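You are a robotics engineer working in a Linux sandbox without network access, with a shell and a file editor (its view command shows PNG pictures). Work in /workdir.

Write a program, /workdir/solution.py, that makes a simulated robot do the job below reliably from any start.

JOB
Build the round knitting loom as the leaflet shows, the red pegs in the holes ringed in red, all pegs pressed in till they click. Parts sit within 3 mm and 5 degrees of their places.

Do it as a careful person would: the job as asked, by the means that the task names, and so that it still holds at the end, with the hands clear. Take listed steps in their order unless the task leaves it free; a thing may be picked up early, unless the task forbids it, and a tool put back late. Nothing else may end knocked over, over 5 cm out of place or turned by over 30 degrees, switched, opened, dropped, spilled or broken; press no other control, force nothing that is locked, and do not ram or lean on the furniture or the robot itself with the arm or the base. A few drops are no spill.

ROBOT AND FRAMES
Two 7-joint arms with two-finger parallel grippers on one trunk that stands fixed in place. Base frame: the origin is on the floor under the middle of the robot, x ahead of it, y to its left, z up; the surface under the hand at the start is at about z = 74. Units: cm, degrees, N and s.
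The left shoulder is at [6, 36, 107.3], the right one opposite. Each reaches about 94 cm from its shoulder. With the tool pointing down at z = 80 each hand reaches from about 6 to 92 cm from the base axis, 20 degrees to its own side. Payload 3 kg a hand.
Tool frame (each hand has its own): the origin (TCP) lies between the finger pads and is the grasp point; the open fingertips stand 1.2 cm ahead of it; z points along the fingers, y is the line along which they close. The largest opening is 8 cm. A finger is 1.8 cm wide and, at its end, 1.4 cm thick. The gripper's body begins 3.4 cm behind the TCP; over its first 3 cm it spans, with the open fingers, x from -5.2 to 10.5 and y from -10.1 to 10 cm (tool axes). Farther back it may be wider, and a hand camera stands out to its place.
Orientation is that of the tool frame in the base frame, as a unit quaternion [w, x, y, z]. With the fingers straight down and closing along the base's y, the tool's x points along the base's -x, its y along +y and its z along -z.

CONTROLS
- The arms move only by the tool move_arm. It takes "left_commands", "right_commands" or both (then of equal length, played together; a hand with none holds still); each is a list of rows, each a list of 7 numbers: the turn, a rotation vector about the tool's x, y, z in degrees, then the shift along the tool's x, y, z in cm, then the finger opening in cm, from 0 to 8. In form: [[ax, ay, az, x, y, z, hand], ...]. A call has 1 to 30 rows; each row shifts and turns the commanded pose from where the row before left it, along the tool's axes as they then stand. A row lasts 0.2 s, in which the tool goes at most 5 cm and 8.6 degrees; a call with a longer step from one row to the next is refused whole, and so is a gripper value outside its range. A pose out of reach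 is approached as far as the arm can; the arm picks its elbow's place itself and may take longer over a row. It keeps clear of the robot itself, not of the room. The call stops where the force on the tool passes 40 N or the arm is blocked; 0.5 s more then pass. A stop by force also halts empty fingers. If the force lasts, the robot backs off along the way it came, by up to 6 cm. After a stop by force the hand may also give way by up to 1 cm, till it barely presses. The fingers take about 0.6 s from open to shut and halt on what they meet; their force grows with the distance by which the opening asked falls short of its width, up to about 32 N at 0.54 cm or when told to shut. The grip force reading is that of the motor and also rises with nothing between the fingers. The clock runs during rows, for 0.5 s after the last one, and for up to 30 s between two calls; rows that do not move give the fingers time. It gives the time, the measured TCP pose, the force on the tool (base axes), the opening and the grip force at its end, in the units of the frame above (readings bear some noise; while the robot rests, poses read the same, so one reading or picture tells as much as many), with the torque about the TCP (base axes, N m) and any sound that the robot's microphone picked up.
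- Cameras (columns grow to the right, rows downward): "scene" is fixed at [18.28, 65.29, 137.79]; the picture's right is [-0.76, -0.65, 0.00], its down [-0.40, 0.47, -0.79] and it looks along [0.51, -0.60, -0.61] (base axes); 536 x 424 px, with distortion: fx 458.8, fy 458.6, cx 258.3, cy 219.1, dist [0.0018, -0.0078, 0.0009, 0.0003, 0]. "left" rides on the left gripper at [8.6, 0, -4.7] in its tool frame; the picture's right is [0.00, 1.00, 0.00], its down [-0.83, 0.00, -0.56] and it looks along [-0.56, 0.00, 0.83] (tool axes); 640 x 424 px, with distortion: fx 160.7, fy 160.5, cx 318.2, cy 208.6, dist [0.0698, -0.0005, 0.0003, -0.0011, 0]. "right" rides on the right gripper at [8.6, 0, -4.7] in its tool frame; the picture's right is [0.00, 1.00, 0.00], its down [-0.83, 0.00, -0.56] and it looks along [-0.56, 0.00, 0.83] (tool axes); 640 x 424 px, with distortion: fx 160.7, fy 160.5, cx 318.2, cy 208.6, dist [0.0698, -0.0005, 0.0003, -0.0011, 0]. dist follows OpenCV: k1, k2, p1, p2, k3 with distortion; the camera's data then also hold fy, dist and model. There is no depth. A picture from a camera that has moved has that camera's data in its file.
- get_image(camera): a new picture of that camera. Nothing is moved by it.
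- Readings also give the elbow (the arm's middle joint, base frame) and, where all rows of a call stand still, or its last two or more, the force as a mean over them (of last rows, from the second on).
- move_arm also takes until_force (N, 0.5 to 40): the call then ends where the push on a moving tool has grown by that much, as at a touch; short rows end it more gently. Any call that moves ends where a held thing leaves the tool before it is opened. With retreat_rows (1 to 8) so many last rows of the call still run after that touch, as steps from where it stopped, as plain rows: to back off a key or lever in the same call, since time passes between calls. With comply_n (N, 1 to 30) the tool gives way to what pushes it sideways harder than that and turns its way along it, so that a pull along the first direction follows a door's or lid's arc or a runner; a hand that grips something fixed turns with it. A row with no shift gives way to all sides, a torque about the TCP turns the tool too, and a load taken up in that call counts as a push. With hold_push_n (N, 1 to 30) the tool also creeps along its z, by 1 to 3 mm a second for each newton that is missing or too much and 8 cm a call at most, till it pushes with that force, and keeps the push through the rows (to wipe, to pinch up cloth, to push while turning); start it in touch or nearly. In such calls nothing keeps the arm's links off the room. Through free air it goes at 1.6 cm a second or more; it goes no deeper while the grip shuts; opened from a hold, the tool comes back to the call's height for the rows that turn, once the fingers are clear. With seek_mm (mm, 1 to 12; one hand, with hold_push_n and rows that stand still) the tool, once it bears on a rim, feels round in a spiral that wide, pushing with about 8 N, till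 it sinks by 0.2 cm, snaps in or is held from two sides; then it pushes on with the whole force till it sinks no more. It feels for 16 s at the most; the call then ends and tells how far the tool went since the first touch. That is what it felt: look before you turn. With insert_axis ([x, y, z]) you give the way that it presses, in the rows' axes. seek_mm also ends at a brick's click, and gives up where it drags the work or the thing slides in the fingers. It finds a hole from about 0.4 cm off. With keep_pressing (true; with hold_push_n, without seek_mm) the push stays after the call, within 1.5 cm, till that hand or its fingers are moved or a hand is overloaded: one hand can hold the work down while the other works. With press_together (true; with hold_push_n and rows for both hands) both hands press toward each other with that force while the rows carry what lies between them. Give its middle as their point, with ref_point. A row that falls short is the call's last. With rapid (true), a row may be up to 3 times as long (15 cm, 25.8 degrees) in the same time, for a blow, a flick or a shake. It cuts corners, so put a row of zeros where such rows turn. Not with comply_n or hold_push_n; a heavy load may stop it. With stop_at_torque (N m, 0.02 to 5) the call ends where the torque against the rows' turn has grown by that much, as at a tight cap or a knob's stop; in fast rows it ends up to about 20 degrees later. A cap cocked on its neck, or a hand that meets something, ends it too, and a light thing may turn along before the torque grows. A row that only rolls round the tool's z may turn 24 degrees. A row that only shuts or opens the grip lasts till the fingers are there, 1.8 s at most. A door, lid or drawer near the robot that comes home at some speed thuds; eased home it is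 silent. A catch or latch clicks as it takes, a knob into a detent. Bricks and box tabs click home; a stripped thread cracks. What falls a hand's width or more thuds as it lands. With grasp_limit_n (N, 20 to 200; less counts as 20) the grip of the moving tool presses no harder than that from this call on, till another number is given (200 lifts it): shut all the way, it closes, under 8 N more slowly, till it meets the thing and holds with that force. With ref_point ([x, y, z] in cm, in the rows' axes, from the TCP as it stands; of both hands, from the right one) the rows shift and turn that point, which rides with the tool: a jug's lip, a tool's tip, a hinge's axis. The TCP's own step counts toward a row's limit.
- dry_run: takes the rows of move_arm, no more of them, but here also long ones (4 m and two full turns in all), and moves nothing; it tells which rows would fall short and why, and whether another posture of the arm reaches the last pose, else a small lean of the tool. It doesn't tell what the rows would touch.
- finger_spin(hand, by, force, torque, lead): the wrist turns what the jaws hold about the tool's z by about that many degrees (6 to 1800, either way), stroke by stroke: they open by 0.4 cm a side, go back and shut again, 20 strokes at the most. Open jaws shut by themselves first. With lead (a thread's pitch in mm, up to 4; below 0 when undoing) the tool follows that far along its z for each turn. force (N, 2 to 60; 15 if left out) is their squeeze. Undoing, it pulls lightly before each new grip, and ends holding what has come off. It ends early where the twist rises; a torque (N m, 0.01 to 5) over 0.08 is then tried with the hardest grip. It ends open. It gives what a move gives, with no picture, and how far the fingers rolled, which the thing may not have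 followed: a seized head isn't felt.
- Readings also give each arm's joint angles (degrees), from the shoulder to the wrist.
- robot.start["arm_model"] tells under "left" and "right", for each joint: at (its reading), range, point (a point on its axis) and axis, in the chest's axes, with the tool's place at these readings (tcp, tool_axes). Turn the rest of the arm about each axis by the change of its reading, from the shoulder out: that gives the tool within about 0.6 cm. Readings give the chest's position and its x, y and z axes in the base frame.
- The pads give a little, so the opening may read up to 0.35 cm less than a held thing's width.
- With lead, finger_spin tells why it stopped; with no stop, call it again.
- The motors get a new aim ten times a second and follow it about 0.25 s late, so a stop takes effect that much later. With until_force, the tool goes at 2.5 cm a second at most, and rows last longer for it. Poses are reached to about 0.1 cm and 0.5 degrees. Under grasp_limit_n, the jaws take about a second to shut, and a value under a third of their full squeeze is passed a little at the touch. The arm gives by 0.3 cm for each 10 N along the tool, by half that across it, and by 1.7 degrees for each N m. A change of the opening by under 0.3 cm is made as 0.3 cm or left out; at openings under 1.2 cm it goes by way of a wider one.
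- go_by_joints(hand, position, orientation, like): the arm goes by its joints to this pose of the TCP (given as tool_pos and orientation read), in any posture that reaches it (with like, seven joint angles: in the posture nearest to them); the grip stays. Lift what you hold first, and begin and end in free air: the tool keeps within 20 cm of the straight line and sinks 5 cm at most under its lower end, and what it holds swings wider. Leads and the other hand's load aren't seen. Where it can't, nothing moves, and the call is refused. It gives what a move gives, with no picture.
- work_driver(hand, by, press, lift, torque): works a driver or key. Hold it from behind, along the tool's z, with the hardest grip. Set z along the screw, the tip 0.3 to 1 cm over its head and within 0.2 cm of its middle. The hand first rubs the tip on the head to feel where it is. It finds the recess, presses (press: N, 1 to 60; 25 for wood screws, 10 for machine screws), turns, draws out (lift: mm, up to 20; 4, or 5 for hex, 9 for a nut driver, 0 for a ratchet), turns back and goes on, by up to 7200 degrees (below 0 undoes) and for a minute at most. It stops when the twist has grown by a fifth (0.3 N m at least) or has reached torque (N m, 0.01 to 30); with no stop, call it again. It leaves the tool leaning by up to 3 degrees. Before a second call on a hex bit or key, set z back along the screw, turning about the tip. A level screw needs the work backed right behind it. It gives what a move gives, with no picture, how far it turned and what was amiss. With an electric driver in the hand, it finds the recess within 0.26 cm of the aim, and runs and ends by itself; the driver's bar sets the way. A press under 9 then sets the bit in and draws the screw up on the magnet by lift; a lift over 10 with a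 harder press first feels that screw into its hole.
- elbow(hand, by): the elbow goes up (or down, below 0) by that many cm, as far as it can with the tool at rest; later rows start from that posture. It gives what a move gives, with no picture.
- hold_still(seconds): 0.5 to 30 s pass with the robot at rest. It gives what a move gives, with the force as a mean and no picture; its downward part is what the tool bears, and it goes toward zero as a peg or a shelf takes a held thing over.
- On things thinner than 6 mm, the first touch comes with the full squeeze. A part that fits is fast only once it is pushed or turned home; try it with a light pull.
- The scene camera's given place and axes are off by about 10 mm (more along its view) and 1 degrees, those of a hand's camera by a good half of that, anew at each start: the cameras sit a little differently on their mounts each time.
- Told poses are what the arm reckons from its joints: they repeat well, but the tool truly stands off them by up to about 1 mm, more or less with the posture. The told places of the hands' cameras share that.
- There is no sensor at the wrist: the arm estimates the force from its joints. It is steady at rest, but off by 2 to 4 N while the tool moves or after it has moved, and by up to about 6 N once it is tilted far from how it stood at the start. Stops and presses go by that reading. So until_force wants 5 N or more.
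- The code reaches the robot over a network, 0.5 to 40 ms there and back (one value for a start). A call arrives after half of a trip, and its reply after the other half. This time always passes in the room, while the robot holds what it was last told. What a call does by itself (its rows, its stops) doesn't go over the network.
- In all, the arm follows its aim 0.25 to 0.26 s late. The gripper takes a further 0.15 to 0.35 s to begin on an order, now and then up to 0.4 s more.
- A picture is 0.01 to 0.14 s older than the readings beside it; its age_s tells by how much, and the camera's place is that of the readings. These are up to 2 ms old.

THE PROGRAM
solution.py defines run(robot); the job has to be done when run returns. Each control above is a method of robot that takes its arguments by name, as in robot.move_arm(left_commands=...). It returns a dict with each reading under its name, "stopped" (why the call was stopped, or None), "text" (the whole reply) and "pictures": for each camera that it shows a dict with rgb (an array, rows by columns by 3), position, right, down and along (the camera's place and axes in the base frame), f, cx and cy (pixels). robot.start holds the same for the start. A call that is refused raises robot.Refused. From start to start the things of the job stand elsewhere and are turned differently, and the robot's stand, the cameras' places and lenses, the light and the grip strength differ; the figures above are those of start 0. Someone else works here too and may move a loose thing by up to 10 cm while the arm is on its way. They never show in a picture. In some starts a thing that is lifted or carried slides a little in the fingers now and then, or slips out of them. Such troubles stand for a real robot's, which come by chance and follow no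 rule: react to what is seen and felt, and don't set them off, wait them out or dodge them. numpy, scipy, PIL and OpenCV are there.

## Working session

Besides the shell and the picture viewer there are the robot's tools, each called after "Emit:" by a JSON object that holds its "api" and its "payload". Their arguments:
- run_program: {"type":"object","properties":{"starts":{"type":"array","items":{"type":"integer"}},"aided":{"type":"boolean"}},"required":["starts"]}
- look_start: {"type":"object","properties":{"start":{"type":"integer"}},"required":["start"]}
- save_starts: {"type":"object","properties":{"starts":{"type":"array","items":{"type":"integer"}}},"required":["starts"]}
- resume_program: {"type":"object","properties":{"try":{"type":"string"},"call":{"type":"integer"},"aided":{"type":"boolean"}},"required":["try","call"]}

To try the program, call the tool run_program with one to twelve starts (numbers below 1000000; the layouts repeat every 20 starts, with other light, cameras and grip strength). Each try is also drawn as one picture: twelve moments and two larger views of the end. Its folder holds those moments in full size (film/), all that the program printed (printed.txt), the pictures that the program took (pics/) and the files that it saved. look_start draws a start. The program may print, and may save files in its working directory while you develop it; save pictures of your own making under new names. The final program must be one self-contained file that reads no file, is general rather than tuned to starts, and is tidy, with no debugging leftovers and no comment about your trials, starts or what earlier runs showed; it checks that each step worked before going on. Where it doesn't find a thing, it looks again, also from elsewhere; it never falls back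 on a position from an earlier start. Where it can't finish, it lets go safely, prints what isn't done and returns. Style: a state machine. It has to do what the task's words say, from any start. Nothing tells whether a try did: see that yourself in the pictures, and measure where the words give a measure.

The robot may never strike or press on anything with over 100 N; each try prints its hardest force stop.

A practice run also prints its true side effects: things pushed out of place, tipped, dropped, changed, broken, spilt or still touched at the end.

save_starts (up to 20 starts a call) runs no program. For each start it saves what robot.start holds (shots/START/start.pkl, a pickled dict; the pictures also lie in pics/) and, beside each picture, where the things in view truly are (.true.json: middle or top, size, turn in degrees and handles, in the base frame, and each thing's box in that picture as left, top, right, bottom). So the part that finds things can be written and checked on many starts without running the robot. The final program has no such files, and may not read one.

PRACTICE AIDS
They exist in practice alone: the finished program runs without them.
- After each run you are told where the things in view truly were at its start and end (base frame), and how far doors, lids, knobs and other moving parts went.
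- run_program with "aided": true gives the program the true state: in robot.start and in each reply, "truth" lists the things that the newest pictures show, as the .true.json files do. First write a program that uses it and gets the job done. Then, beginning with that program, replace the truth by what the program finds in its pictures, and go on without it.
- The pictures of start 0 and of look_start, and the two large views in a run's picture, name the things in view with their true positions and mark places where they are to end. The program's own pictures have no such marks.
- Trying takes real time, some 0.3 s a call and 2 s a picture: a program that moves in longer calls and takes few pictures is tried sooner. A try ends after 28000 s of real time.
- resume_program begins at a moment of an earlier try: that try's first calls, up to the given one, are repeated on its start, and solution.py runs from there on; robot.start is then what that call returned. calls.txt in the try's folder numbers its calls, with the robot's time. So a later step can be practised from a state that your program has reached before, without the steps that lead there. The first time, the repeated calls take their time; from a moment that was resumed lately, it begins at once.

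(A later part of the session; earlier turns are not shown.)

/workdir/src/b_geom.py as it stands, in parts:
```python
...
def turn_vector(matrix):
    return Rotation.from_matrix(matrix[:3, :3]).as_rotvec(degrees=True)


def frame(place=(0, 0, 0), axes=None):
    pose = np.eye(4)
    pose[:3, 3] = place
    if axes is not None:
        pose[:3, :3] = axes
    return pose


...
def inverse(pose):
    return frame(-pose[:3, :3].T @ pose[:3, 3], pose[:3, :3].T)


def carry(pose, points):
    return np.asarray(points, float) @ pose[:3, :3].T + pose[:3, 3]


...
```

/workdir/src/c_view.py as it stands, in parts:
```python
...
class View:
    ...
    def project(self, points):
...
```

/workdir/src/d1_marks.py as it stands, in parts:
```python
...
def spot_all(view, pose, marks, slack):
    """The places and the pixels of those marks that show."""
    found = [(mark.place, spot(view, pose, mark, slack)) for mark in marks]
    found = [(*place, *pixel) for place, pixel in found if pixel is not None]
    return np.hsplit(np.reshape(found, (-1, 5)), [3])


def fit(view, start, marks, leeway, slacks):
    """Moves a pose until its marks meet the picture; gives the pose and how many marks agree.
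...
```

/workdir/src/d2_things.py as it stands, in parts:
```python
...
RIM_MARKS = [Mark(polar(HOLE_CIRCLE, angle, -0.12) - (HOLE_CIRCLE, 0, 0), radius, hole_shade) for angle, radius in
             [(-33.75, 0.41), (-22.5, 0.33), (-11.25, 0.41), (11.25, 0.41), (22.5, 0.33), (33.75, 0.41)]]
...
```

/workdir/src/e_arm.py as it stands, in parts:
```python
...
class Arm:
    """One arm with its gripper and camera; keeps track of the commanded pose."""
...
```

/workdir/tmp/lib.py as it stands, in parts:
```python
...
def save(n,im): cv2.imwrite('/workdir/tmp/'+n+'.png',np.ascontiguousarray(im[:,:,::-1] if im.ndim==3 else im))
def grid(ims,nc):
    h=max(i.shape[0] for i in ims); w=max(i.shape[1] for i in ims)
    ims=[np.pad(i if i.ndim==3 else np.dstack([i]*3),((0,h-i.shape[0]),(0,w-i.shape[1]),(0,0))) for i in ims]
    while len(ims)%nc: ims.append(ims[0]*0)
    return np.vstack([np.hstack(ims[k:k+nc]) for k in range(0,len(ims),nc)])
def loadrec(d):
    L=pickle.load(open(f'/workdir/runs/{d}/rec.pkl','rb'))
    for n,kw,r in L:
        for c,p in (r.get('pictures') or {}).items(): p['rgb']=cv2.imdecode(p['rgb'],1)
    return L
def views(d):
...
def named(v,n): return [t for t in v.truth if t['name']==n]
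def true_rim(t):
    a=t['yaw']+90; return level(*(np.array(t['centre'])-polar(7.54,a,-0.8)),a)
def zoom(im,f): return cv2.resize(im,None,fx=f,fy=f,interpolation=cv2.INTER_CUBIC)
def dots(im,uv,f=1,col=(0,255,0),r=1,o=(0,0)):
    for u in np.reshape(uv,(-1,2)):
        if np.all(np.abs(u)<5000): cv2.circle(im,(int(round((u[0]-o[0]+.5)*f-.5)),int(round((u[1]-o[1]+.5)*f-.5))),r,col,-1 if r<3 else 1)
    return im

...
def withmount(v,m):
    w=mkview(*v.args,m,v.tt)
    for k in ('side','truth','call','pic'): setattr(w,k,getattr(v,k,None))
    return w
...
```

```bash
        return pose is not None

    def follow_holder(self, view):
        pose = self.follow(view, self.holder, self.holder_marks())
        if pose is not None:
            self.holder = level(*pose[:2, 3], HOLDER_Z, bearing(pose[:, 0]))
        return pose is not None

    def find_loom(self, view, near, reach):
        """Finds the loom anew, as far as it is built."""
        marks = self.loom_marks()
        layers = mark_layers(marks, RING_Z)
        if self.rims:
            reds = [carry(RIM_SEATS[quarter], RIM_MARKS[0].place + circle(0.85, 8)) for quarter in self.rims]
            layers.append((RING_Z + RIM_HEIGHT, redness, np.vstack(reds), 0.2))
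        turns = np.arange(-180, 180, 1.5) if self.rims else np.arange(-11.25, 11.25, 1.5)
        if len(self.rims) == 4 and len(self.pegs) in (0, 4, 16):
            turns = np.arange(-45, 45, 1.5)
        score, x, y, yaw = search(view, layers, near, reach, bearing(self.loom[:, 0]) + turns, 0.14)
        print('   find loom', round(score, 2), x, y, yaw)  #D
        before, self.loom = self.loom, level(x, y, RING_Z, yaw)
        if not self.follow_loom(view):
            self.loom = before
            return False
        if not self.rims:
            self.loom = along_grain([view], self.loom)
        return True

    def find_pegs(self, view, near, reach):
        """Finds the holder anew, and which of its places hold a peg of which colour."""
        slab = find_slab(view, HOLDER_HALF, HOLDER_Z, near, reach)
        if slab is None:
            return False
        layers = [(HOLDER_PEG_TOP - 0.35, any_head_evidence, HOLDER_PLACES, 1.0), (HOLDER_Z, hole_evidence, HOLDER_PLACES, 1.0)]
        score, x, y, yaw = search(view, layers, slab[:3, 3], 1.5, bearing(slab[:, 0]) + np.arange(-5, 5.1), 0.1)
        self.holder, self.stock = level(x, y, HOLDER_Z, yaw), {}
        for place, top in enumerate(HOLDER_PLACES):
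            colour = head_colour(view, self.holder, top)
            if colour:
                self.stock[place] = colour
        print('   pegs', round(score, 2), ''.join(self.stock.get(place, '-')[0] for place in range(16)))  #D
        return self.follow_holder(view)

    def note_rims(self, view, near, reach):
        """Brings the list of loose rims up to date with a picture."""
        seats = [self.loom @ RIM_SEATS[quarter] for quarter in self.rims]
        relief = self.relief()
        found = [rim for rim in find_rims(view, near, reach)
                 if all(norm((rim - seat)[:3, 3]) > 1.0 for seat in seats) and relief.in_sight(view.eye, rim[:3, 3] + 6 * UP)]
        self.loose_rims = found + [rim for rim in self.loose_rims
                                   if all(norm((rim - other)[:3, 3]) > 3.5 for other in found)]
        return found


def head_colour(view, pose, top):
    """The colour of the peg whose head is at a place, or None if no head shows there."""
    tone, _ = view.sample(carry(pose, top + circle(0.3, 8))[None])
    colour = "red" if redness(tone).mean() > 0.5 else "white"
    bright = colour == "red" or whiteness(tone).mean() > 0.5
    return colour if bright and spot(view, pose, head_mark(top, colour), 0.35) is not None else None


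def any_head_evidence(tone, cell):
    return np.maximum(disc_match(white_shade(tone), 0.8, cell), disc_match(red_shade(tone), 0.8, cell))


def mark_layers(marks, base):
    """Layers for a search, from the marks of a level thing."""
    groups = collections.defaultdict(list)
    for mark in marks:
        groups[round(mark.place[2], 1), hole_evidence if mark.shade is hole_shade else any_head_evidence].append(mark.place)
    return [(base + z, evidence, np.array(places), len(places) / len(marks)) for (z, evidence), places in groups.items()]
E
python - <<'E'
s=open('/workdir/src/d1_marks.py').read()
s=s.replace("def redness(tone):","def redness(tone, cell=None):").replace("def walnut(tone):","def walnut(tone, cell=None):").replace("def slate(tone):","def slate(tone, cell=None):").replace("def whiteness(tone):","def whiteness(tone, cell=None):").replace("evidence(tone) * seen","evidence(tone, cell) * seen")
open('/workdir/src/d1_marks.py','w').write(s)
s=open('/workdir/src/d2_things.py').read()
s=s.replace("def hole_evidence(tone, cell=0.1):","def hole_evidence(tone, cell):").replace("hole_evidence(tone) * seen","hole_evidence(tone, cell) * seen")
open('/workdir/src/d2_things.py','w').write(s)
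E
cat > src/g_plan.py <<'E'


# ---------------------------------------------------------------- planning

Plan = collections.namedtuple("Plan", "source grip target")


def viewpoint(arm, relief, target, height, back, turned=0.0):
    """A pose that puts the camera above a target and behind it, as near as the arm can."""
    hand, heading = hand_points(arm.opening), bearing(target - SHOULDER[arm.side])
    options = itertools.product(range(0, 37, 2), (0, 20, -20, 40, -40), (0, 5, 10))
    for farther, swerve, higher in sorted(options, key=lambda option: option[0] + abs(option[1]) / 4 + option[2]):
        yaw = heading + turned + swerve
        axes = tool_axes(yaw, CAMERA_TILT - 8 - math.degrees(math.atan2(back + farther, height + higher)))
        pose = frame(target + polar(-back - farther, yaw, height + higher) - axes @ CAMERA_PLACE, axes)
        if arm.reaches(pose, 1.5) and relief.clearance(pose, hand) > 2.5:
            return pose
    return None


def route(arm, relief, goal, points):
    """Poses that lead the hand up, across and down to a goal without touching anything."""
    def raised(pose, z, back=0.0):
        return shifted(pose, (-back, 0, z - pose[2, 3]))

    best = (-np.inf, None)
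    for back, lift in sorted(itertools.product((0, 8, 16), range(0, 19, 2)), key=sum):
        z = max(arm.aim[2, 3], goal[2, 3]) + lift
        corners = [raised(arm.aim, z), raised(arm.aim, z, back), raised(goal, z, back), raised(goal, z)]
        room = min(relief.clearance(pose, points)
                   for start, end in zip(corners, corners[1:]) for pose in arm.path(start, end, 1.0))
        best = max(best, (room, corners + [goal]), key=lambda entry: entry[0])
        if room > 0.6:
            break
    poses = [arm.aim] + best[1]
    return [pose for before, pose in zip(poses, poses[1:]) if not np.allclose(before, pose)] or [goal]


def loom_site(bench, phase):
    """The nearest place for the loom at which the arms can work on it, and how bad the present one is."""
    centre = bench.loom[:3, 3]
    sites = centre + square_grid(24, 0.5).reshape(-1, 3)
    relief = bench.relief(loom=False)
    stretch = {side: norm((sites - shoulder)[:, :2]) + HOLE_CIRCLE - FLAT_REACH for side, shoulder in SHOULDER.items()}
    needs = {"rims": [stretch["left"], 20.3 - relief.room(sites, RING_Z + 4.0)],
             "pegs": [stretch["right"], 20.3 - relief.room(sites, SEATED_PEG_TOP + 0.8)]}
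    trouble = sum(np.maximum(lack, 0) for lack in needs[phase])
    later = sum(np.maximum(lack, 0) for lack in needs["pegs"])
    fits = (relief.room(sites, TABLE_Z + 0.5) > RING_RADII[1] + 2.0) & (sites[:, 0] > bench.edge + RING_RADII[1] + 0.5)
    way = relief.room(centre + np.linspace(0, 1, 12)[:, None, None] * (sites - centre), TABLE_Z + 0.5)
    fits &= way.min(0) >= min(RING_RADII[1] + 0.5, way[0, 0] - 0.2)
    cost = 30 * trouble + 4 * later + norm(sites - centre) + 1e3 * ~fits
    best, here = cost.argmin(), len(sites) // 2
    gain = trouble[here] - trouble[best] if fits[best] else 0.0
    print('   site', phase, np.round(sites[best], 1), 'trouble', np.round([trouble[here], trouble[best], later[here], later[best]], 1), fits[best])  #D
    return sites[best] if gain > 0.5 else None


def plan_slide(arm, bench, site):
    """A grip across the ring's wall that is free and in reach all along the way to a site."""
    relief, hand, way = bench.relief(loom=not bench.pegs), hand_points(RING_OPENING), site - bench.loom[:3, 3]
    around = bench.relief(loom=False)
    options = []
    for angle, flip, lean in itertools.product(range(0, 360, 15), (90, -90), (0, 12, -12)):
        pose = frame(bench.loom[:3, 3] + polar(np.mean(RING_RADII), angle, 0.15), tool_axes(angle + flip, lean))
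        poses = [shifted(pose, share * way) for share in np.linspace(0, 1, 8)]
        if all(arm.reaches(pose) and around.clearance(pose, hand) > 0.2 for pose in poses):
            ahead = polar(1.0, angle) @ way / norm(way)
            options.append((abs(lean) / 10 - ahead + abs(twist_of(arm.side, pose)) / 200, pose))
    return min(options, key=lambda option: option[0])[1] if options else None


def rim_grips():
    """Ways to hold a rim across its wall, as tool poses in the rim's frame, the plainest first."""
    options = itertools.product((0, 10, -10, 20, -20, 28, -28), (90, -90), (0, 8, -8, 16, -16, 24, -24, 32),
                                (0, 7, -7), (0.0, 0.4))
    grips = []
    for along, flip, lean, roll, shallow in options:
        z = 0.3 + shallow - RIM_HEIGHT + 1.2 * math.cos(math.radians(lean)) + 0.9 * abs(math.sin(math.radians(lean)))
        place = polar(HOLE_CIRCLE - 0.03, along, z + abs(roll) * 0.04) - (HOLE_CIRCLE, 0, 0)
        cost = abs(along) / 10 + abs(lean) / 8 + abs(roll) / 2 + 3 * shallow
        grips.append((cost, frame(place, tool_axes(along + flip, lean) @ turn((roll, 0, 0)))))
    return sorted(grips, key=lambda entry: entry[0])


def can_work(arm, relief, part, grip, hand):
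    """Whether the hand gets to a grip on a part from above, and away again."""
    poses = [part @ frame(rise * UP) @ grip for rise in (0.0, 2.0, 5.0)]
    return all(arm.reaches(pose) for pose in poses) and all(relief.clearance(pose, hand) > 0.1 for pose in poses)


def plan_rim(arm, bench):
    """Which rim to take next, by which grip, and to which quarter; None as the quarter means laying it down first."""
    hand, relief = hand_points(RIM_OPENING), bench.relief()
    quarters = sorted(set(range(4)) - bench.rims, key=lambda quarter: -(bench.loom @ RIM_SEATS[quarter])[0, 3])
    best = (np.inf, None)
    for order, rim in enumerate(sorted(bench.loose_rims, key=lambda rim: norm(rim[:3, 3] - SHOULDER[arm.side]))):
        around = bench.relief(but_rim=rim)
        for cost, grip in rim_grips():
            cost += order / 2
            if cost >= best[0]:
                break
            if not can_work(arm, around, rim, grip, hand):
                continue
            best = min(best, (cost + 20, Plan(rim, grip, None)), key=lambda entry: entry[0])
            for rank, quarter in enumerate(quarters):
                seat = bench.loom @ RIM_SEATS[quarter]
                if can_work(arm, relief, seat, grip, hand):
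                    spin = abs(twist_of(arm.side, seat @ grip) - twist_of(arm.side, rim @ grip))
                    best = min(best, (cost + rank + spin / 300, Plan(rim, grip, quarter)), key=lambda entry: entry[0])
    print('   plan rim', round(best[0], 1))  #D
    return best[1]


def plan_rim_rest(arm, bench, grip):
    """A free, level place at which to lay a held rim down so that it can be gripped squarely."""
    relief, hand = bench.relief(), hand_points(RIM_OPENING)
    sites = carry(bench.mat, sheet((-10, 6), (-2, 2), 2.0, RIM_HEIGHT))
    for site, yaw in itertools.product(sites, (0, 180, 30, -30, 150, -150, 60, -60, 120, -120, 90, -90)):
        rim = level(*site, bearing(bench.mat[:, 0]) + yaw)
        footprint = np.vstack([RIM_TOP + (x, 0, -RIM_HEIGHT) for x in (-2.6, 0, 2.6)])
        if relief.clearance(rim, footprint) > -0.1 and can_work(arm, relief, rim, grip, hand):
            return rim
    return None


def peg_grip(lean):
    """The tool pose in the frame of a peg that it holds by the body."""
    return frame((0, 0, -PEG_GRIP_DEPTH), tool_axes(0, lean))


def peg_yaws(arm, relief, top, grip, sight):
    """The yaws at which the hand can work on an upright peg, each with a cost."""
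    hand, wide = hand_points(PEG_OPENING), hand_points(PEG_OPENING + 1.0)
    costs = {}
    for yaw in range(0, 360, 10):
        peg = level(*top, yaw)
        if can_work(arm, relief, peg, grip, hand):
            eye = carry(peg @ frame(7 * UP) @ grip, CAMERA_PLACE)
            costs[yaw] = (2 * (relief.clearance(peg @ grip, wide) < 0.1) + 2 * (not relief.in_sight(eye, top - sight * UP))
                          + 2 * (spare_twist(arm.side, peg @ grip) < 25))
    return costs


def plan_peg(arm, bench, hole):
    """Which peg of the holder to take for a hole, by which grip, and at which yaws."""
    top = carry(bench.loom, LOOM_PLACES[hole])
    places = sorted((place for place, colour in bench.stock.items() if colour == colour_for(hole)),
                    key=lambda place: norm(carry(bench.holder, HOLDER_PLACES[place]) - SHOULDER[arm.side]))
    relief = bench.relief()
    for lean in (0, 5, 9, 14, 20, 26):
        grip = peg_grip(lean)
        targets = peg_yaws(arm, relief, top, grip, 4.1)
        for place in places if targets else ():
            head = carry(bench.holder, HOLDER_PLACES[place])
            sources = peg_yaws(arm, bench.relief(but_peg=place), head, grip, 0.0)
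            now = twist_of(arm.side, arm.pose)

            def cost(yaws):
                first, second = (twist_of(arm.side, level(*at, yaw) @ grip) for at, yaw in zip((head, top), yaws))
                return sources[yaws[0]] + targets[yaws[1]] + (abs(first - now) + abs(second - first)) / 200

            if sources:
                source, target = min(itertools.product(sources, targets), key=cost)
                print('   plan peg', hole, place, lean, source, target, round(cost((source, target)), 1))  #D
                return Plan((place, source), grip, (hole, target))
    return None
E
sed -i 's/^ARM_LENGTH = 71.9/ARM_LENGTH = 71.9\nFLAT_REACH = 78.6/' src/a_head.py
cat > src/h_job.py <<'E'


# ---------------------------------------------------------------- the state machine

State = enum.Enum("State", """SURVEY CHOOSE CALIBRATE FIND_LOOM SLIDE_LOOM FIND_RIMS PICK_RIM LAY_RIM SEAT_RIM
                              FIND_PEGS PICK_PEG SEAT_PEG PRESS_PEG INSPECT GIVE_UP FINISH END""")
PATIENCE = 8


class Job:
    """Each state is a method that does one step, checks it and names the next state."""

    def __init__(self, robot):
        self.left, self.right = Arm(robot, "left"), Arm(robot, "right")
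        self.arm = None
        self.bench = Bench()
        self.plan = self.in_hand = self.load = None
        self.overview = None
        self.sited = set()
        self.visits = collections.Counter()
        self.after_finding = State.CHOOSE

    def run(self):
        state, best = State.SURVEY, 0
        while state is not State.END:
            built = len(self.bench.rims) + len(self.bench.clicked)
            if built > best:
                best = built
                self.visits.clear()
            self.visits[state] += 1
            if self.visits[state] > PATIENCE and state not in (State.CHOOSE, State.FINISH):
                state = State.GIVE_UP
            print(state.name)  #D
            state = getattr(self, state.name.lower())()

    # Helpers shared by the states.

    def use(self, arm):
        """Makes an arm the working one, with the other out of its way."""
        if arm is not self.arm:
            self.arm = self.left if arm is self.right else self.right
            self.travel(self.arm.rest)
            self.arm = arm
        return arm

    def travel(self, goal, opening=None):
        """Takes the working hand and its load to a pose in free air."""
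        arm = self.arm
        points = hand_points(max(arm.gap, opening or 0))
        if self.load is not None:
            points = np.vstack([points, carry(self.in_hand, self.load)])
        for _ in range(3):
            if arm.move(*route(arm, self.bench.relief(), goal, points), opening=opening):
                return True
            print('   travel missed', np.round(goal[:3, 3], 1), np.round(arm.pose[:3, 3], 1))  #D
            if self.load is not None and arm.gap < 0.7:
                break
            if arm.stopped:
                arm.move(shifted(arm.pose, 3 * UP), pace=1.5)
        return False

    def look_at(self, target, height, back=5.0, turned=0.0):
        """A picture of a place from above, or None if the arm cannot get there."""
        pose = viewpoint(self.arm, self.bench.relief(), np.asarray(target, float), height, back, turned)
        if pose is None or not self.travel(pose):
            return None
        return self.look()

    def look(self):
        view = self.arm.look()
        if self.load is not None:
            view.hide(carry(view.tool @ self.in_hand, self.load))
        return view

    def take(self, pose, way_in, opening, gaps):
        """Comes down on a grip and shuts the fingers; tells whether they hold the part."""
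        arm = self.arm
        arm.move(shifted(pose, way_in), pace=2.0, opening=opening, until_force=10)
        arm.aim = arm.pose if arm.stopped else arm.aim
        if not arm.stopped and arm.move(pose, pace=0.5, until_force=9) or norm((arm.pose - pose)[:3, 3]) < 0.25:
            arm.grip(0)
            print('   gripped', arm.gap, arm.force, np.round((arm.pose - pose)[:3, 3], 2))  #D
            if arm.holds(gaps):
                return True
            arm.release(opening)
        arm.move(shifted(arm.pose, 2 * way_in), pace=2.0)
        return False

    def let_go(self, opening, rise):
        self.arm.release(opening)
        self.load = None
        self.arm.move(shifted(self.arm.pose, rise * UP), pace=2.5)

    def read_overview(self):
        bench, view = self.bench, self.overview
        bench.leaflet = find_leaflet(view)
        bench.mat = find_slab(view, MAT_HALF, MAT_Z, np.array([70.0, 38.0]), 24)
        bench.holder = find_slab(view, HOLDER_HALF, HOLDER_Z, np.array([70.0, -25.0]), 24)
        centre = find_ring(view, np.array([68.0, 5.0]), 28)
        if centre is None or bench.mat is None or bench.holder is None:
            return False
        if bench.loom is None or not self.left.calibrated:
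            bench.loom = frame(centre)
        fronts = [carry(bench.mat, rectangle(*MAT_HALF)), carry(bench.holder, rectangle(*HOLDER_HALF)), centre + circle(9, 16)]
        bench.edge = find_table_edge(view, np.vstack(fronts)[:, 0].min())
        print('   survey', bench.edge, [None if p is None else (np.round(p[:2, 3], 1), round(bearing(p[:, 0]))) for p in (bench.leaflet, bench.mat, bench.holder)])  #D
        return True

    # States.

    def survey(self):
        """Looks over the whole table."""
        arm = self.use(self.left)
        axes = tool_axes(0, -8)
        eye = np.array([40.0, (8, -4, 22)[(self.visits[State.SURVEY] - 1) % 3], 112.0])
        self.travel(frame(eye - axes @ CAMERA_PLACE, axes))
        self.overview = arm.look()
        return State.CHOOSE if self.read_overview() else State.SURVEY

    def choose(self):
        """Takes the steps in the leaflet's order."""
        bench = self.bench
        phase = "rims" if len(bench.rims) < 4 else "pegs"
        if not self.left.calibrated:
            return State.CALIBRATE
        if phase not in self.sited:
            return State.SLIDE_LOOM
        if not self.right.calibrated:
            return State.CALIBRATE
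        if phase == "rims":
            return State.PICK_RIM if bench.loose_rims else State.FIND_RIMS
        if bench.pegs - bench.clicked:
            return State.PRESS_PEG
        if len(bench.pegs) < 16:
            return State.FIND_PEGS if None in bench.stock.values() else State.PICK_PEG
        return State.INSPECT

    def calibrate(self):
        """Learns from the bare ring how a hand's camera sits, and where the ring is."""
        arm = self.use(self.right if self.left.calibrated else self.left)
        bench, views, poses = self.bench, [], []
        for turned, height, back in ((0, 20, 3), (65, 15, 8), (-65, 15, 8)):
            view = self.look_at(bench.loom[:3, 3], height, back, turned)
            pose = view and sight_ring(view, bench.loom[:3, 3], bearing((poses or [bench.loom])[0][:, 0]))
            if pose is None:
                return State.SURVEY if arm is self.left else State.FIND_LOOM
            views.append(view)
            poses.append(pose)
        result = calibrate(views, poses)
        if result is None:
            return State.CALIBRATE
        arm.mount, ring = result
        arm.calibrated = True
        bench.loom = along_grain(views, ring)
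        if arm is self.left:
            self.overview.remount(arm.mount)
            self.read_overview()
        return State.CHOOSE

    def find_loom(self):
        """Looks for a loom that is no longer where it was."""
        if not self.arm.calibrated:
            self.use(self.left)
        bench, centre = self.bench, self.bench.loom[:3, 3]
        for turned, height, offset in ((0, 25, (0, 0, 0)), (40, 22, (0, 9, 0)), (-40, 22, (0, -9, 0)), (0, 22, (-9, 0, 0))):
            view = self.look_at(centre + offset, height, 4, turned)
            if view and bench.find_loom(view, centre + offset, 14):
                if norm(bench.loom[:3, 3] - centre) > 1.0:
                    self.sited.clear()
                following, self.after_finding = self.after_finding, State.CHOOSE
                return following
        return State.FIND_LOOM

    def slide_loom(self):
        """Draws the loom to where the arms have reach and room for the next step, if it is not there."""
        bench = self.bench
        phase = "rims" if len(bench.rims) < 4 else "pegs"
        site = loom_site(bench, phase)
        pose = None if site is None or bench.pegs else plan_slide(self.left, bench, site)
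        if pose is None:
            self.sited.add(phase)
            return State.CHOOSE
        arm, before = self.use(self.left), bench.loom
        self.travel(shifted(pose, 9 * UP), RING_OPENING)
        if not bench.follow_loom(self.look()):
            return State.FIND_LOOM
        pose = shifted(pose, (bench.loom - before)[:3, 3])
        if not self.take(pose, 3.5 * UP, RING_OPENING, RING_GAP):
            return State.FIND_LOOM
        start = arm.pose
        arm.move(shifted(pose, site - bench.loom[:3, 3]), pace=1.0, until_force=20)
        bench.loom = shifted(bench.loom, (arm.pose - start)[:3, 3] * (1, 1, 0))
        self.let_go(RING_OPENING, 9)
        return State.SLIDE_LOOM if bench.follow_loom(self.look()) else State.FIND_LOOM

    def find_rims(self):
        """Looks for the loose rims: on the mat first, then all round it and round the loom."""
        self.use(self.left)
        bench = self.bench
        bench.loose_rims = []
        spots = list(carry(bench.mat, [(-5, 0, 0), (13, 0, 0), (4, 16, 0), (4, -16, 0), (-14, 0, 0)]))
        spots += [bench.loom[:3, 3] + (x, y, 0) for x, y in ((0, 0), (0, -14), (-10, 14))]
        for count, spot_ in enumerate(spots):
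            view = self.look_at(spot_, 19, 4, (0, 35, -35)[(self.visits[State.FIND_RIMS] - 1) % 3])
            if view:
                bench.note_rims(view, spot_, 16)
            if count and len(bench.loose_rims) + len(bench.rims) >= 4:
                break
        return State.CHOOSE

    def pick_rim(self):
        arm, bench = self.use(self.left), self.bench
        self.plan = plan_rim(arm, bench)
        if self.plan is None:
            return State.FIND_RIMS
        rim, grip, _ = self.plan
        self.travel(shifted(rim @ grip, 6.5 * UP), RIM_OPENING)
        found = bench.note_rims(arm.look(), rim[:3, 3], 12)
        found = [other for other in found if norm((other - rim)[:3, 3]) < 1.5 and norm(turn_vector(inverse(rim) @ other)) < 15]
        if not found:
            return State.FIND_RIMS
        rim = found[0]
        print('   rim at', np.round(rim[:3, 3], 2), np.round(rim[:3, 2], 2), round(bearing(rim[:, 0])), 'grip', np.round(grip[:3, 3], 1), np.round(tilt_and_yaw(grip)[0]), self.plan.target)  #D
        if not self.take(rim @ grip, 2.6 * rim[:3, 2], RIM_OPENING, RIM_GAP):
            return State.FIND_RIMS
        bench.loose_rims = [other for other in bench.loose_rims if other is not rim]
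        self.in_hand, self.load = inverse(grip), RIM_BODY
        arm.move(shifted(rim @ grip, 3 * UP), pace=1.0)
        return State.LAY_RIM if self.plan.target is None else State.SEAT_RIM

    def measure_held_rim(self):
        """Sees how the rim sits in the fingers; gives the picture, or None if the rim is gone."""
        arm = self.arm
        if not arm.holds(RIM_GAP):
            return None
        view = arm.look()
        rim, agreeing = fit(view, view.tool @ self.in_hand, RIM_MARKS, (0.3, 0.4, 0.15, 2, 1, 3), (0.8, 0.4, 0.3))
        print('   held rim', agreeing, np.round(np.r_[(inverse(view.tool @ self.in_hand) @ rim)[:3, 3], turn_vector(inverse(view.tool @ self.in_hand) @ rim)], 2))  #D
        if agreeing >= 4:
            self.in_hand = inverse(view.tool) @ rim
        view.hide(carry(view.tool @ self.in_hand, self.load))
        return view

    def lay_rim(self):
        """Lays the held rim on the mat, to take it again by a better grip."""
        arm, bench = self.arm, self.bench
        rest = plan_rim_rest(arm, bench, inverse(self.in_hand))
        if rest is None:
            return State.GIVE_UP
        self.travel(shifted(rest @ inverse(self.in_hand), 3 * UP))
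        if self.measure_held_rim():
            arm.move(shifted(rest @ inverse(self.in_hand), -0.2 * UP), pace=0.5, until_force=7)
            bench.loose_rims.append(rest)
        self.let_go(RIM_OPENING, 6)
        return State.CHOOSE

    def seat_rim(self):
        """Lowers the held rim onto its two dowels."""
        arm, bench, quarter = self.arm, self.bench, self.plan.target
        self.travel(bench.loom @ RIM_SEATS[quarter] @ frame((1.0, 0, 5.5)) @ inverse(self.in_hand))
        view = self.measure_held_rim()
        if view is None:
            self.let_go(RIM_OPENING, 3)
            return State.FIND_RIMS
        if not bench.follow_loom(view):
            self.after_finding = State.SEAT_RIM
            return State.FIND_LOOM
        seat = bench.loom @ RIM_SEATS[quarter]

        def holding(out, up):
            return seat @ frame((out, 0, up)) @ inverse(self.in_hand)

        out = 0.3 if bench.rims & {(quarter - 1) % 4, (quarter + 1) % 4} else 0.0
        arm.move(holding(out, 2.4), pace=2.0, until_force=10)
        arm.aim = arm.pose
        arm.move(holding(out, 2.2), holding(out, 1.4), holding(0, 1.4), holding(0, -0.3), pace=0.3, until_force=8)
        height = (inverse(seat) @ arm.pose @ self.in_hand)[2, 3]
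        print('   rim height', round(height, 2), arm.force, np.round((inverse(seat) @ arm.pose @ self.in_hand)[:2, 3], 2))  #D
        if height > 0.3:
            arm.move(shifted(arm.pose, 3 * UP), pace=1.0)
            return State.SEAT_RIM
        self.let_go(RIM_OPENING, 8)
        view = self.look()
        bench.rims.add(quarter)
        bench.follow_loom(view)
        seat = bench.loom @ RIM_SEATS[quarter]
        rim, agreeing = fit(view, seat, RIM_MARKS, (0.3, 0.3, 0.3, 1, 1, 2), (0.6, 0.3))
        print('   rim seated', agreeing, np.round((inverse(seat) @ rim)[:3, 3], 2))  #D
        if agreeing < 3 or norm((inverse(seat) @ rim)[:3, 3]) > 0.4:
            bench.rims.remove(quarter)
            return State.FIND_RIMS
        return State.CHOOSE

    def find_pegs(self):
        self.use(self.right)
        bench = self.bench
        centre = bench.holder[:3, 3]
        view = self.look_at(centre, 23, 2, (0, 35, -35)[(self.visits[State.FIND_PEGS] - 1) % 3])
        return State.CHOOSE if view and bench.find_pegs(view, centre, 13) else State.FIND_PEGS

    def pick_peg(self):
        arm, bench = self.use(self.right), self.bench
        hole = min(set(range(16)) - bench.pegs, key=lambda hole: (colour_for(hole) != "red", hole))
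        self.plan = plan_peg(arm, bench, hole)
        if self.plan is None:
            return State.FIND_PEGS
        (place, yaw), grip, _ = self.plan
        self.travel(level(*carry(bench.holder, HOLDER_PLACES[place] + 6.5 * UP), yaw) @ grip, PEG_OPENING)
        view = arm.look()
        if not bench.follow_holder(view):
            return State.FIND_PEGS
        print('   head', head_colour(view, bench.holder, HOLDER_PLACES[place]))  #D
        peg = level(*carry(bench.holder, HOLDER_PLACES[place]), yaw)
        if not self.take(peg @ grip, 3.8 * UP, PEG_OPENING, PEG_GAP):
            return State.FIND_PEGS
        del bench.stock[place]
        self.in_hand, self.load = inverse(arm.pose) @ peg, PEG_BODY
        self.in_hand[1, 3] = 0.0
        arm.move(shifted(peg @ grip, 3 * UP), pace=1.0)
        return State.SEAT_PEG

    def seat_peg(self):
        """Puts the held peg into its hole and presses it till it clicks."""
        arm, bench, (hole, yaw) = self.arm, self.bench, self.plan.target

        def holding(up):
            return level(*carry(bench.loom, LOOM_PLACES[hole] + up * UP), yaw) @ inverse(self.in_hand)

        self.travel(holding(7.3))
        if not arm.holds(PEG_GAP):
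            self.let_go(PEG_OPENING, 3)
            return State.GIVE_UP
        view = arm.look()
        peg, contrast = fit_peg(view, view.tool @ self.in_hand, (0.8, 0.15, 1.0, 15))
        change = inverse(view.tool @ self.in_hand) @ peg  #D
        print('   held peg', round(contrast, 2), 'head', np.round(change[:3, 3], 2), 'tip', np.round(carry(change, (0, 0, -6.5)) + 6.5 * UP, 2))  #D
        self.in_hand = inverse(view.tool) @ peg
        view.hide(carry(peg, self.load))
        if not bench.follow_loom(view):
            self.after_finding = State.SEAT_PEG
            return State.FIND_LOOM
        arm.move(holding(3.1), pace=2.0)
        arm.aim = arm.pose
        arm.move(holding(2.9), holding(1.0), pace=0.3, until_force=7)
        left = (arm.pose - holding(0))[2, 3]
        print('   entered', round(left, 2), arm.force)  #D
        if left > 1.7:
            arm.send([[0.0] * 6] * 3, hold_push_n=8, seek_mm=5, insert_axis=list(map(float, -self.in_hand[:3, 2])))
            arm.aim = arm.pose
            left = (arm.pose - holding(0))[2, 3]
            print('   sought', round(left, 2), arm.force, np.round((arm.pose - holding(0))[:2, 3], 2), arm.heard)  #D
            if left > 1.9:
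                arm.move(shifted(arm.pose, 3 * UP), pace=1.0)
                return State.SEAT_PEG
        heard = arm.heard
        arm.move(shifted(arm.aim, -(left + 0.5) * UP), pace=0.3, until_force=24)
        print('   pressed', round((arm.pose - holding(0))[2, 3], 2), arm.force, repr(arm.heard))  #D
        bench.pegs.add(hole)
        if heard or arm.heard:
            bench.clicked.add(hole)
        self.let_go(PEG_OPENING, 4.5)
        return State.CHOOSE

    def press_peg(self):
        """Presses a peg that has not clicked, with the shut fingers on its head."""
        arm, bench = self.use(self.right), self.bench
        hole = min(bench.pegs - bench.clicked)
        top = carry(bench.loom, LOOM_PLACES[hole])
        axes = tool_axes(bearing(top - SHOULDER[arm.side]))
        self.travel(frame(top + 6 * UP, axes), 0.0)
        if not bench.follow_loom(self.look()):
            return State.FIND_LOOM
        top = carry(bench.loom, LOOM_PLACES[hole])
        arm.move(frame(top + 3.8 * UP, axes), frame(top + 0.2 * UP, axes), pace=0.3, until_force=28)
        print('   pressed head', round(arm.pose[2, 3] - 1.2 - top[2], 2), arm.force, repr(arm.heard))  #D
        if arm.heard or self.visits[State.PRESS_PEG] > 1:
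            bench.clicked.add(hole)
        arm.move(frame(top + 5 * UP, axes), pace=2.0)
        return State.CHOOSE

    def inspect(self):
        """Checks from above that every hole has a peg of its colour."""
        bench = self.bench
        view = self.look_at(bench.loom[:3, 3], 22, 3)
        if not view or not bench.follow_loom(view):
            return State.FIND_LOOM
        print('   inspect', ''.join((head_colour(view, bench.loom, LOOM_PLACES[hole]) or '-')[0] for hole in range(16)))  #D
        return State.FINISH

    def give_up(self):
        return State.FINISH

    def finish(self):
        """Takes the hands clear and tells what is not done."""
        bench = self.bench
        self.travel(self.arm.rest)
        missing = {"rims": 4 - len(bench.rims), "pegs": 16 - len(bench.clicked)}
        print("Not done:" if any(missing.values()) else "Done: the loom is built.",
              ", ".join(f"{count} {name} are not seated" for name, count in missing.items() if count))
        return State.END


def run(robot):
    Job(robot).run()
E
cat > dev/build.sh <<'E'
#!/bin/bash
cd /workdir
if [ "$1" = final ]; then cat src/*.py | grep -v '  #D$' > solution.py; else cat src/*.py dev/rec.py > solution.py; fi
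python -m py_compile solution.py && wc -l solution.py
E
chmod +x dev/build.sh
python - <<'E'
s=open('/workdir/dev/rec.py').read()
s=s.replace('''    try:
        _run(rec)
    finally:
''','''    import builtins, io
    buf = io.StringIO(); old = builtins.print
    def myprint(*a, **k): old('%4d' % (len(rec.log) - 1), *a, file=buf)
    globals()['print'] = myprint
    try:
        _run(rec)
    except Exception:
        old(traceback.format_exc()[-900:]); myprint(traceback.format_exc())
    finally:
        open('trace.txt', 'w').write(buf.getvalue()); old(buf.getvalue().splitlines()[-1])
''')
open('/workdir/dev/rec.py','w').write(s)
E
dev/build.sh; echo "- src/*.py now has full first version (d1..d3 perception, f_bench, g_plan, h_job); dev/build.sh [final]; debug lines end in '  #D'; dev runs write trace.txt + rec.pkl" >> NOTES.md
```

```text
1436 solution.py
```

Emit:
{"api": "run_program", "payload": {"starts": [40], "aided": true}}

```text
start 40: the program ran to its end; ended at 179 s after 100 calls; force stops 0; side effects: loom rim is still touched; picture: runs/009_start40/film.png
truly, at the start (base frame, cm): loom base ring middle [66.0, 5.8, 75.4], turned -121.0 degrees; quarter rim middle [54.2, 36.6, 76.0], turned -95.0 degrees; quarter rim middle [61.2, 36.0, 76.0], turned -95.0 degrees; quarter rim middle [68.2, 35.5, 76.0], turned -95.0 degrees; quarter rim middle [82.0, 41.1, 75.7], turned 153.0 degrees; loom peg middle [60.9, -16.9, 77.9], turned -94.0 degrees; loom peg middle [65.7, -17.2, 77.9], turned -94.0 degrees; loom peg middle [70.5, -17.4, 77.9], turned -94.0 degrees; loom peg middle [75.3, -17.7, 77.9], turned -94.0 degrees; loom peg middle [75.0, -22.5, 77.9], turned -94.0 degrees; loom peg middle [60.6, -21.7, 77.9], turned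 -94.0 degrees; loom peg middle [65.4, -21.9, 77.9], turned -94.0 degrees; loom peg middle [70.2, -22.2, 77.9], turned -94.0 degrees; loom peg middle [69.9, -27.0, 77.9], turned -94.0 degrees; loom peg middle [74.7, -27.3, 77.9], turned -94.0 degrees; loom peg middle [60.3, -26.4, 77.9], turned -94.0 degrees
truly, at the end (base frame, cm): loom base ring middle [61.4, 6.6, 75.4], turned -122.0 degrees; quarter rim middle [67.9, 2.5, 76.5], turned -122.0 degrees; quarter rim middle [38.1, 50.3, 100.4], turned 21.0 degrees; quarter rim middle [68.2, 35.5, 76.0], turned -95.0 degrees; quarter rim middle [82.0, 41.1, 75.7], turned 153.0 degrees; loom peg middle [60.9, -16.9, 77.9], turned -94.0 degrees; loom peg middle [65.7, -17.2, 77.9], turned -94.0 degrees; loom peg middle [70.5, -17.4, 77.9], turned -94.0 degrees; loom peg middle [75.3, -17.7, 77.9], turned -94.0 degrees; loom peg middle [75.0, -22.5, 77.9], turned -94.0 degrees; loom peg middle [60.6, -21.7, 77.9], turned -94.0 degrees; loom peg middle [65.4, -21.9, 77.9], turned -94.0 degrees; loom peg middle [70.2, -22.2, 77.9], turned -94.0 degrees; loom peg middle [69.9, -27.0, 77.9], turned -94.0 degrees; loom peg middle [74.7, -27.3, 77.9], turned -94.0 degrees; loom peg middle [60.3, -26.4, 77.9], turned -94.0 degrees
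 100 Not done: 3 rims are not seated, 16 pegs are not seated
```

```bash
cd /workdir && wc -l src/* && cut -c1-190 runs/009_start40/trace.txt | head -90
```

```text
   53 src/a_head.py
  102 src/b_geom.py
   66 src/c_view.py
  116 src/d1_marks.py
  154 src/d2_things.py
   39 src/d3_pegs.py
  122 src/e_arm.py
  179 src/f_bench.py
  167 src/g_plan.py
  404 src/h_job.py
 1402 total
   0 SURVEY
   3    leaflet 1.0
   3    slab 0.92
   3    slab 0.84
   3    ring 0.91 65.5 5.5
   3    edge 0.41 0.41 0.09
   3    survey 43.736412116117336 [(array([85.2,  6.2]), -6), (array([64.4, 34.4]), -6), (array([ 67.2, -23.8]), -4)]
   3 CHOOSE
   3 CALIBRATE
   4    travel missed [68.8  3.8 88.7] [ 68.4   3.9 108.6]
   5    travel missed [68.8  3.8 88.7] [ 68.4   3.9 108.6]
   6    travel missed [68.8  3.8 88.7] [ 68.4   3.9 108.6]
   6 SURVEY
   8    leaflet 1.0
   8    slab 0.85
   8    slab 0.89
   8    ring 0.78 65.25 5.0
   8    edge 0.41 0.41 0.09
   8    survey 44.236412116117336 [(array([85.2,  5.8]), -6), (array([64.4, 34. ]), -6), (array([ 67.2, -24.2]), -4)]
   8 CHOOSE
   8 CALIBRATE
   9    travel missed [68.6  3.3 88.7] [ 68.    3.2 108.6]
  10    travel missed [68.6  3.3 88.7] [ 68.1   3.2 108.5]
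  11    travel missed [68.6  3.3 88.7] [ 68.    3.2 108.5]
  11 SURVEY
  13    leaflet 1.0
  13    slab 0.9
  13    slab 0.76
  13    ring 0.87 65.25 6.25
  13    edge 0.41 0.41 0.08
  13    survey 44.02263477066336 [(array([85.2,  5.8]), -6), (array([64.4, 34.8]), -4), (array([ 67.2, -21.8]), -2)]
  13 CHOOSE
  13 CALIBRATE
  15    ring 0.63 66.0 5.5
  15    sight [ 0.91 65.97  5.29 -8.25 74.7 ] 16
  17    ring 0.62 65.75 5.25
  17    sight [ 0.92 66.7   5.81 -7.76 74.7 ] 16
  19    ring 0.68 65.75 6.5
  19    sight [ 0.92 65.67  5.18 -7.76 74.7 ] 16
  19    calib [ 0.26 -0.08 -1.04 -0.38  0.3  -0.15] [0.18 0.32 0.7 ]
  19    grain [-0.21 -0.14  0.13  0.48  0.13 -0.15 -0.21 -0.23]
  19    leaflet 1.0
  19    slab 0.91
  19    slab 0.74
  19    ring 0.88 65.25 6.5
  19    edge 0.4 0.4 0.07
  19    survey 43.77263477066336 [(array([86. ,  6.6]), -6), (array([64.4, 35.2]), -4), (array([ 66.8, -21.8]), 0)]
  19 CHOOSE
  19 SLIDE_LOOM
  19    site rims [61.5  6.8 75.7] trouble [0.6 0.  3.  0. ] True
  21    follow 15 / 16 [65.97  5.81 75.71] 59.3
  24    gripped 4.9 [-1.4  0.6  3.9] [ 0.06 -0.03  0.01]
  28    follow 14 / 16 [61.4   6.64 75.72] 58.4
  28 SLIDE_LOOM
  28    site rims [61.4  6.6 75.7] trouble [0. 0. 0. 0.] True
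  28 CHOOSE
  28 CALIBRATE
  31    ring 0.71 61.64996418761818 6.6448191361727735
  31    sight [ 0.93 61.85  6.62 57.62 75.2 ] 16
  33    ring 0.7 61.64996418761818 6.8948191361727735
  33    sight [ 0.92 61.6   7.16 58.15 75.2 ] 16
  35    ring 0.72 61.39996418761818 6.6448191361727735
  35    sight [ 0.92 61.74  6.32 56.65 75.2 ] 16
  35    calib [ 0.13 -0.16 -0.6  -0.19  0.25 -0.32] [0.2  0.43 0.82]
  35    grain [ 0.47  0.11 -0.18 -0.17 -0.2  -0.22 -0.15  0.12]
  35 CHOOSE
  35 FIND_RIMS
  38    rim 380 [67.7 30.8] 0.92 6
  38    rim 373 [60.6 31.4] 0.93 6
  38    rim 359 [53.4 31.9] 0.94 6
  40    rim 294 [67.3 30.7] 0.95 6
  40    rim 415 [78.4 43.9] 0.91 6
  40 CHOOSE
  40 PICK_RIM
  40    plan rim 0.0
  42    rim 372 [67.8 31. ] 0.9 6
  42    rim 370 [60.6 31.6] 0.88 5
  42    rim 414 [53.5 32.1] 0.9 6
  42    rim at [55.17 36.51 76.75] [-0.04 -0.01  1.  ] -4 grip [-0.   0.  -0.1] [ 0. -0.  0.] 3
  45    gripped 3.89 [-0.1 -0.8  0.6] [ 0.   -0.01  0.01]
  46 SEAT_RIM
  48    held rim 5 [ 0.08 -0.09  0.17 -0.68  0.12  0.18]
  48    follow 11 / 11 [61.39  6.49 75.71] 58.4
  50    stopped left stopped in row 15 (left hand): the force on the tool changed by as much as was asked; the commanded pose now lies on the row's line, as far along as the tool got [68.59 
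  50    rim height 0.18 [-1.5  0.4  0.9] [-0.01  0.03]
  53    follow 16 / 17 [61.38  6.6  75.7 ] 58.7
  53    rim seated 6 [ 0.   -0.04  0.05]
  53 CHOOSE
  53 PICK_RIM
  53    plan rim 0.3
```

```bash
cd /workdir && cut -c1-250 runs/009_start40/trace.txt | sed -n '91,130p'; cd tmp; python - <<'E'
from lib import *
L=loadrec('009_start40')
for i in (4,50): print(L[i][2]['text'][:900]); print(L[i][2]['stopped'], len(L[i][1]['left_commands']))
E
```

```text
  55    rim 302 [67.6 30.7] 0.92 6
  55    rim 354 [60.4 31.1] 0.9 6
  55    rim at [62.14 35.95 76.87] [-0. -0.  1.] -4 grip [-0.   0.  -0.1] [ 0. -0.  0.] 0
  58    gripped 3.87 [ 1.1 -0.7  1.5] [-0.   -0.02  0.02]
  59 SEAT_RIM
  61    held rim 6 [0.01 0.12 0.02 0.07 0.08 0.19]
  61    follow 10 / 12 [61.47  6.58 75.7 ] 58.4
  63    stopped left stopped in row 12 (left hand): the force on the tool changed by as much as was asked; the commanded pose now lies on the row's line, as far along as the tool got [65.98 13.79 78.25] [-2.2  2.2  0.2] 3.87 
  63    rim height 1.07 [-2.2  2.2  0.2] [0.04 0.05]
  64 SEAT_RIM
  66    held rim 6 [ 0.01  0.02  0.01  0.16  0.16 -0.03]
  66    follow 10 / 11 [61.48  6.58 75.68] 58.4
  68    stopped left stopped in row 12 (left hand): the force on the tool changed by as much as was asked; the commanded pose now lies on the row's line, as far along as the tool got [66.   13.74 78.3 ] [-1.1  0.   1.3] 3.87 
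  68    rim height 1.13 [-1.1  0.   1.3] [0.01 0.05]
  69 SEAT_RIM
  71    held rim 6 [-0.   -0.   -0.    0.2   0.1   0.03]
  71    follow 10 / 11 [61.49  6.56 75.69] 58.3
  73    stopped left stopped in row 12 (left hand): the force on the tool changed by as much as was asked; the commanded pose now lies on the row's line, as far along as the tool got [66.05 13.69 78.35] [-1.1  0.3  1. ] 3.87 
  73    rim height 1.18 [-1.1  0.3  1. ] [0.   0.01]
  74 SEAT_RIM
  76    held rim 6 [ 0.01  0.03  0.02  0.23  0.25 -0.05]
  76    follow 11 / 11 [61.49  6.53 75.69] 58.3
  78    stopped left stopped in row 12 (left hand): the force on the tool changed by as much as was asked; the commanded pose now lies on the row's line, as far along as the tool got [66.21 13.69 78.46] [1.  0.3 0.3] 3.87 
  78    rim height 1.31 [1.  0.3 0.3] [ 0.12 -0.1 ]
  79 SEAT_RIM
  81    held rim 6 [-0.   -0.03 -0.    0.82 -0.1   0.05]
  81    follow 10 / 11 [61.48  6.55 75.7 ] 58.2
  83    stopped left stopped in row 12 (left hand): the force on the tool changed by as much as was asked; the commanded pose now lies on the row's line, as far along as the tool got [65.92 13.76 78.14] [-1.9  0.8 -0.5] 3.87 
  83    rim height 0.98 [-1.9  0.8 -0.5] [0.01 0.15]
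  84 SEAT_RIM
  86    held rim 6 [-0.    0.01  0.01  0.03 -0.07  0.02]
  86    follow 10 / 12 [61.5   6.53 75.68] 58.1
  88    stopped left stopped in row 13 (left hand): the force on the tool changed by as much as was asked; the commanded pose now lies on the row's line, as far along as the tool got [66.06 13.69 78.35] [-1.2 -0.8  0.1] 3.87 
  88    rim height 1.2 [-1.2 -0.8  0.1] [0.04 0.05]
  89 SEAT_RIM
  91    held rim 6 [-0.   -0.   -0.    0.09 -0.01 -0.02]
  91    follow 10 / 12 [61.5   6.5  75.69] 58.1
  93    stopped left stopped in row 12 (left hand): the force on the tool changed by as much as was asked; the commanded pose now lies on the row's line, as far along as the tool got [66.01 13.67 78.3 ] [-1.  -0.2  0.7] 3.87 
  93    rim height 1.14 [-1.  -0.2  0.7] [0.01 0.09]
  94 SEAT_RIM
t: 7.6
left_tool_pos: [68.45, 3.92, 108.6]
left_orientation: [-0.142, 0.227, 0.963, 0.036]
left_ft_force: [-1.0, -0.3, 0.1]
left_torque: [0.15, -0.17, -0.01]
left_finger_gap: 7.99
left_grasp_force: 0.1
left_joint angles: [22.8, 53.4, 12.6, 32.4, -9.5, 111.7, 3.2]
left_elbow: [33.12, 22.58, 119.68]
left hand out of reach, approached as far as the arm can: row 6 (row 6: the arm is stretched; short by 0.4 cm and 1.0 degrees)
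right_tool_pos: [37.96, -51.13, 102.05]
right_orientation: [-0.001, 0.17, 0.985, 0.001]
right_ft_force: [-0.2, -3.3, 0.1]
right_torque: [0.34, 0.21, -0.06]
right_finger_gap: 7.99
right_grasp_force: 0.1
right_joint angles: [-11.5, -32.0, -14.0, 157.0, -9.0, 54.7, 1.4]
right_elbow: [-4.2, -35.99, 138.3]
left joints allow a turn about the tool's z of: [210.0, -120.0]
chest position: [-0.04, -0.0, 107.32]
chest axes: [[1.0, 0.0, 0.0002], [0.0, 1.0, 0.0], [-0.0002, 0.0, 1.0]
None 13
t: 95.9
left_tool_pos: [68.59, 2.2, 77.21]
left_orientation: [0.008, -0.486, 0.874, 0.0]
left_ft_force: [-1.5, 0.4, 0.9]
left_torque: [0.08, -0.12, 0.07]
left_finger_gap: 3.89
left_grasp_force: 40.8
left_joint angles: [22.4, 52.3, 7.4, 84.9, -9.8, 43.0, 92.2]
left_elbow: [33.29, 23.61, 120.2]
right_tool_pos: [38.05, -51.13, 101.99]
right_orientation: [-0.001, 0.173, 0.985, -0.001]
right_ft_force: [-0.7, -2.8, -0.5]
right_torque: [0.25, -0.12, -0.17]
right_finger_gap: 7.99
right_grasp_force: 0.0
right_joint angles: [2.8, -34.8, -28.2, 156.5, -18.9, 56.6, 9.7]
right_elbow: [-5.8, -40.49, 137.41]
left joints allow a turn about the tool's z of: [320.0, -50.0]
chest position: [-0.02, -0.0, 107.32]
chest axes: [[1.0, 0.0, 0.0], [0.0, 1.0, 0.0], [0.0, 0.0, 1.0]]
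stopped in row 15 (left hand): the force on the tool changed by as much as was asked; the commanded pose now lies on the row's line, a
stopped in row 15 (left hand): the force on the tool changed by as much as was asked; the commanded pose now lies on the row's line, as far along as the tool got 15
```

```bash
cd /workdir && cat >> dev/rec.py <<'E'
_Job = Job
class Job(_Job):
    def __init__(s, robot):
        super().__init__(robot); global JOB; JOB = s
_look = Arm.look
def _logged_look(arm):
    v = _look(arm)
    b = JOB.bench
    import copy
    arm.robot.log[-1][2]['state'] = dict(mount=arm.mount.copy(), tone=arm.table_tone, bench=copy.deepcopy(vars(b)), in_hand=JOB.in_hand, load=JOB.load is not None, plan=None if JOB.plan is None else tuple(JOB.plan))
    return v
Arm.look = _logged_look
E
cd tmp; cat > t.py <<'E'
from lib import *
L=loadrec('009_start40'); V={v.call:v for v in views('009_start40')}
m=np.array([0.26,-0.08,-1.04,-0.38,0.3,-0.15])
ims=[]
for c in (48,61,66):
    v=withmount(V[c],m)
    ring=named(v,'loom base ring')[0]; t=[t for t in named(v,'quarter rim') if t['centre'][2]>78][0]
    k=true_rim(t)@frame((8.5,0,0))
    rim,n=fit(v,k,RIM_MARKS,(0.3,0.4,0.15,2,1,3),(0.5,0.3))
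    print(c,ring['centre'],ring['yaw'],t['centre'],t['yaw'],t['tilt'],'fit-true',(inverse(k)@rim)[:3,3],turn_vector(inverse(k)@rim),n)
    pl,px=spot_all(v,rim,RIM_MARKS,0.3); print((v.project(carry(rim,pl))-px).T)
    im=zoom(v.rgb[60:380,180:460],2).copy(); dots(im,px,2,o=(180,60)); ims.append(im)
print([ (i,l[2].get('truth') is not None) for i,l in enumerate(L[60:66])])
for i in (63,68): print([ (t['centre'],t['yaw'],t['tilt']) for t in L[i][2]['truth'] if t['name']!='loom peg'])
save('o',grid(ims[:2],2))
E
python t.py
```

```text
48 [61.4, 6.6, 75.4] -122.0 [68.8, 2.1, 82.1] -122.0 2 fit-true [ 0.09 -0.16  0.16] [-0.65 -0.01  0.34] 5
[[-0.02  0.03 -0.16  1.36  0.26 -0.58]
 [ 0.09 -0.1  -0.1   0.38 -0.3   0.08]]
61 [61.4, 6.7, 75.4] -122.0 [65.8, 13.9, 81.9] -31.0 0 fit-true [-0.04  0.07  0.08] [ 0.07  0.04 -0.24] 6
[[ 0.01  0.11 -0.08 -0.32  0.66 -0.08]
 [ 0.   -0.19  0.52 -0.23  0.01  0.06]]
66 [61.4, 6.7, 75.4] -122.0 [66.0, 13.8, 81.9] -32.0 0 fit-true [-0.01  0.09  0.13] [-0.06  0.2   0.36] 6
[[ 0.07  0.12 -0.14 -0.35  0.65 -0.05]
 [-0.01 -0.18  0.57 -0.25  0.06  0.01]]
[(0, True), (1, True), (2, True), (3, True), (4, True), (5, True)]
[([61.4, 6.7, 75.5], -122.0, 0), ([67.8, 2.7, 76.5], -122.0, 0), ([65.5, 13.0, 77.5], -32.0, 0), ([68.2, 35.5, 76.0], -95.0, 0), ([82.0, 41.1, 75.7], 153.0, 8)]
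[([61.4, 6.6, 75.4], -122.0, 0), ([67.8, 2.6, 76.5], -122.0, 0), ([65.5, 13.0, 77.5], -32.0, 0), ([68.2, 35.5, 76.0], -95.0, 0), ([82.0, 41.1, 75.7], 153.0, 8)]
```

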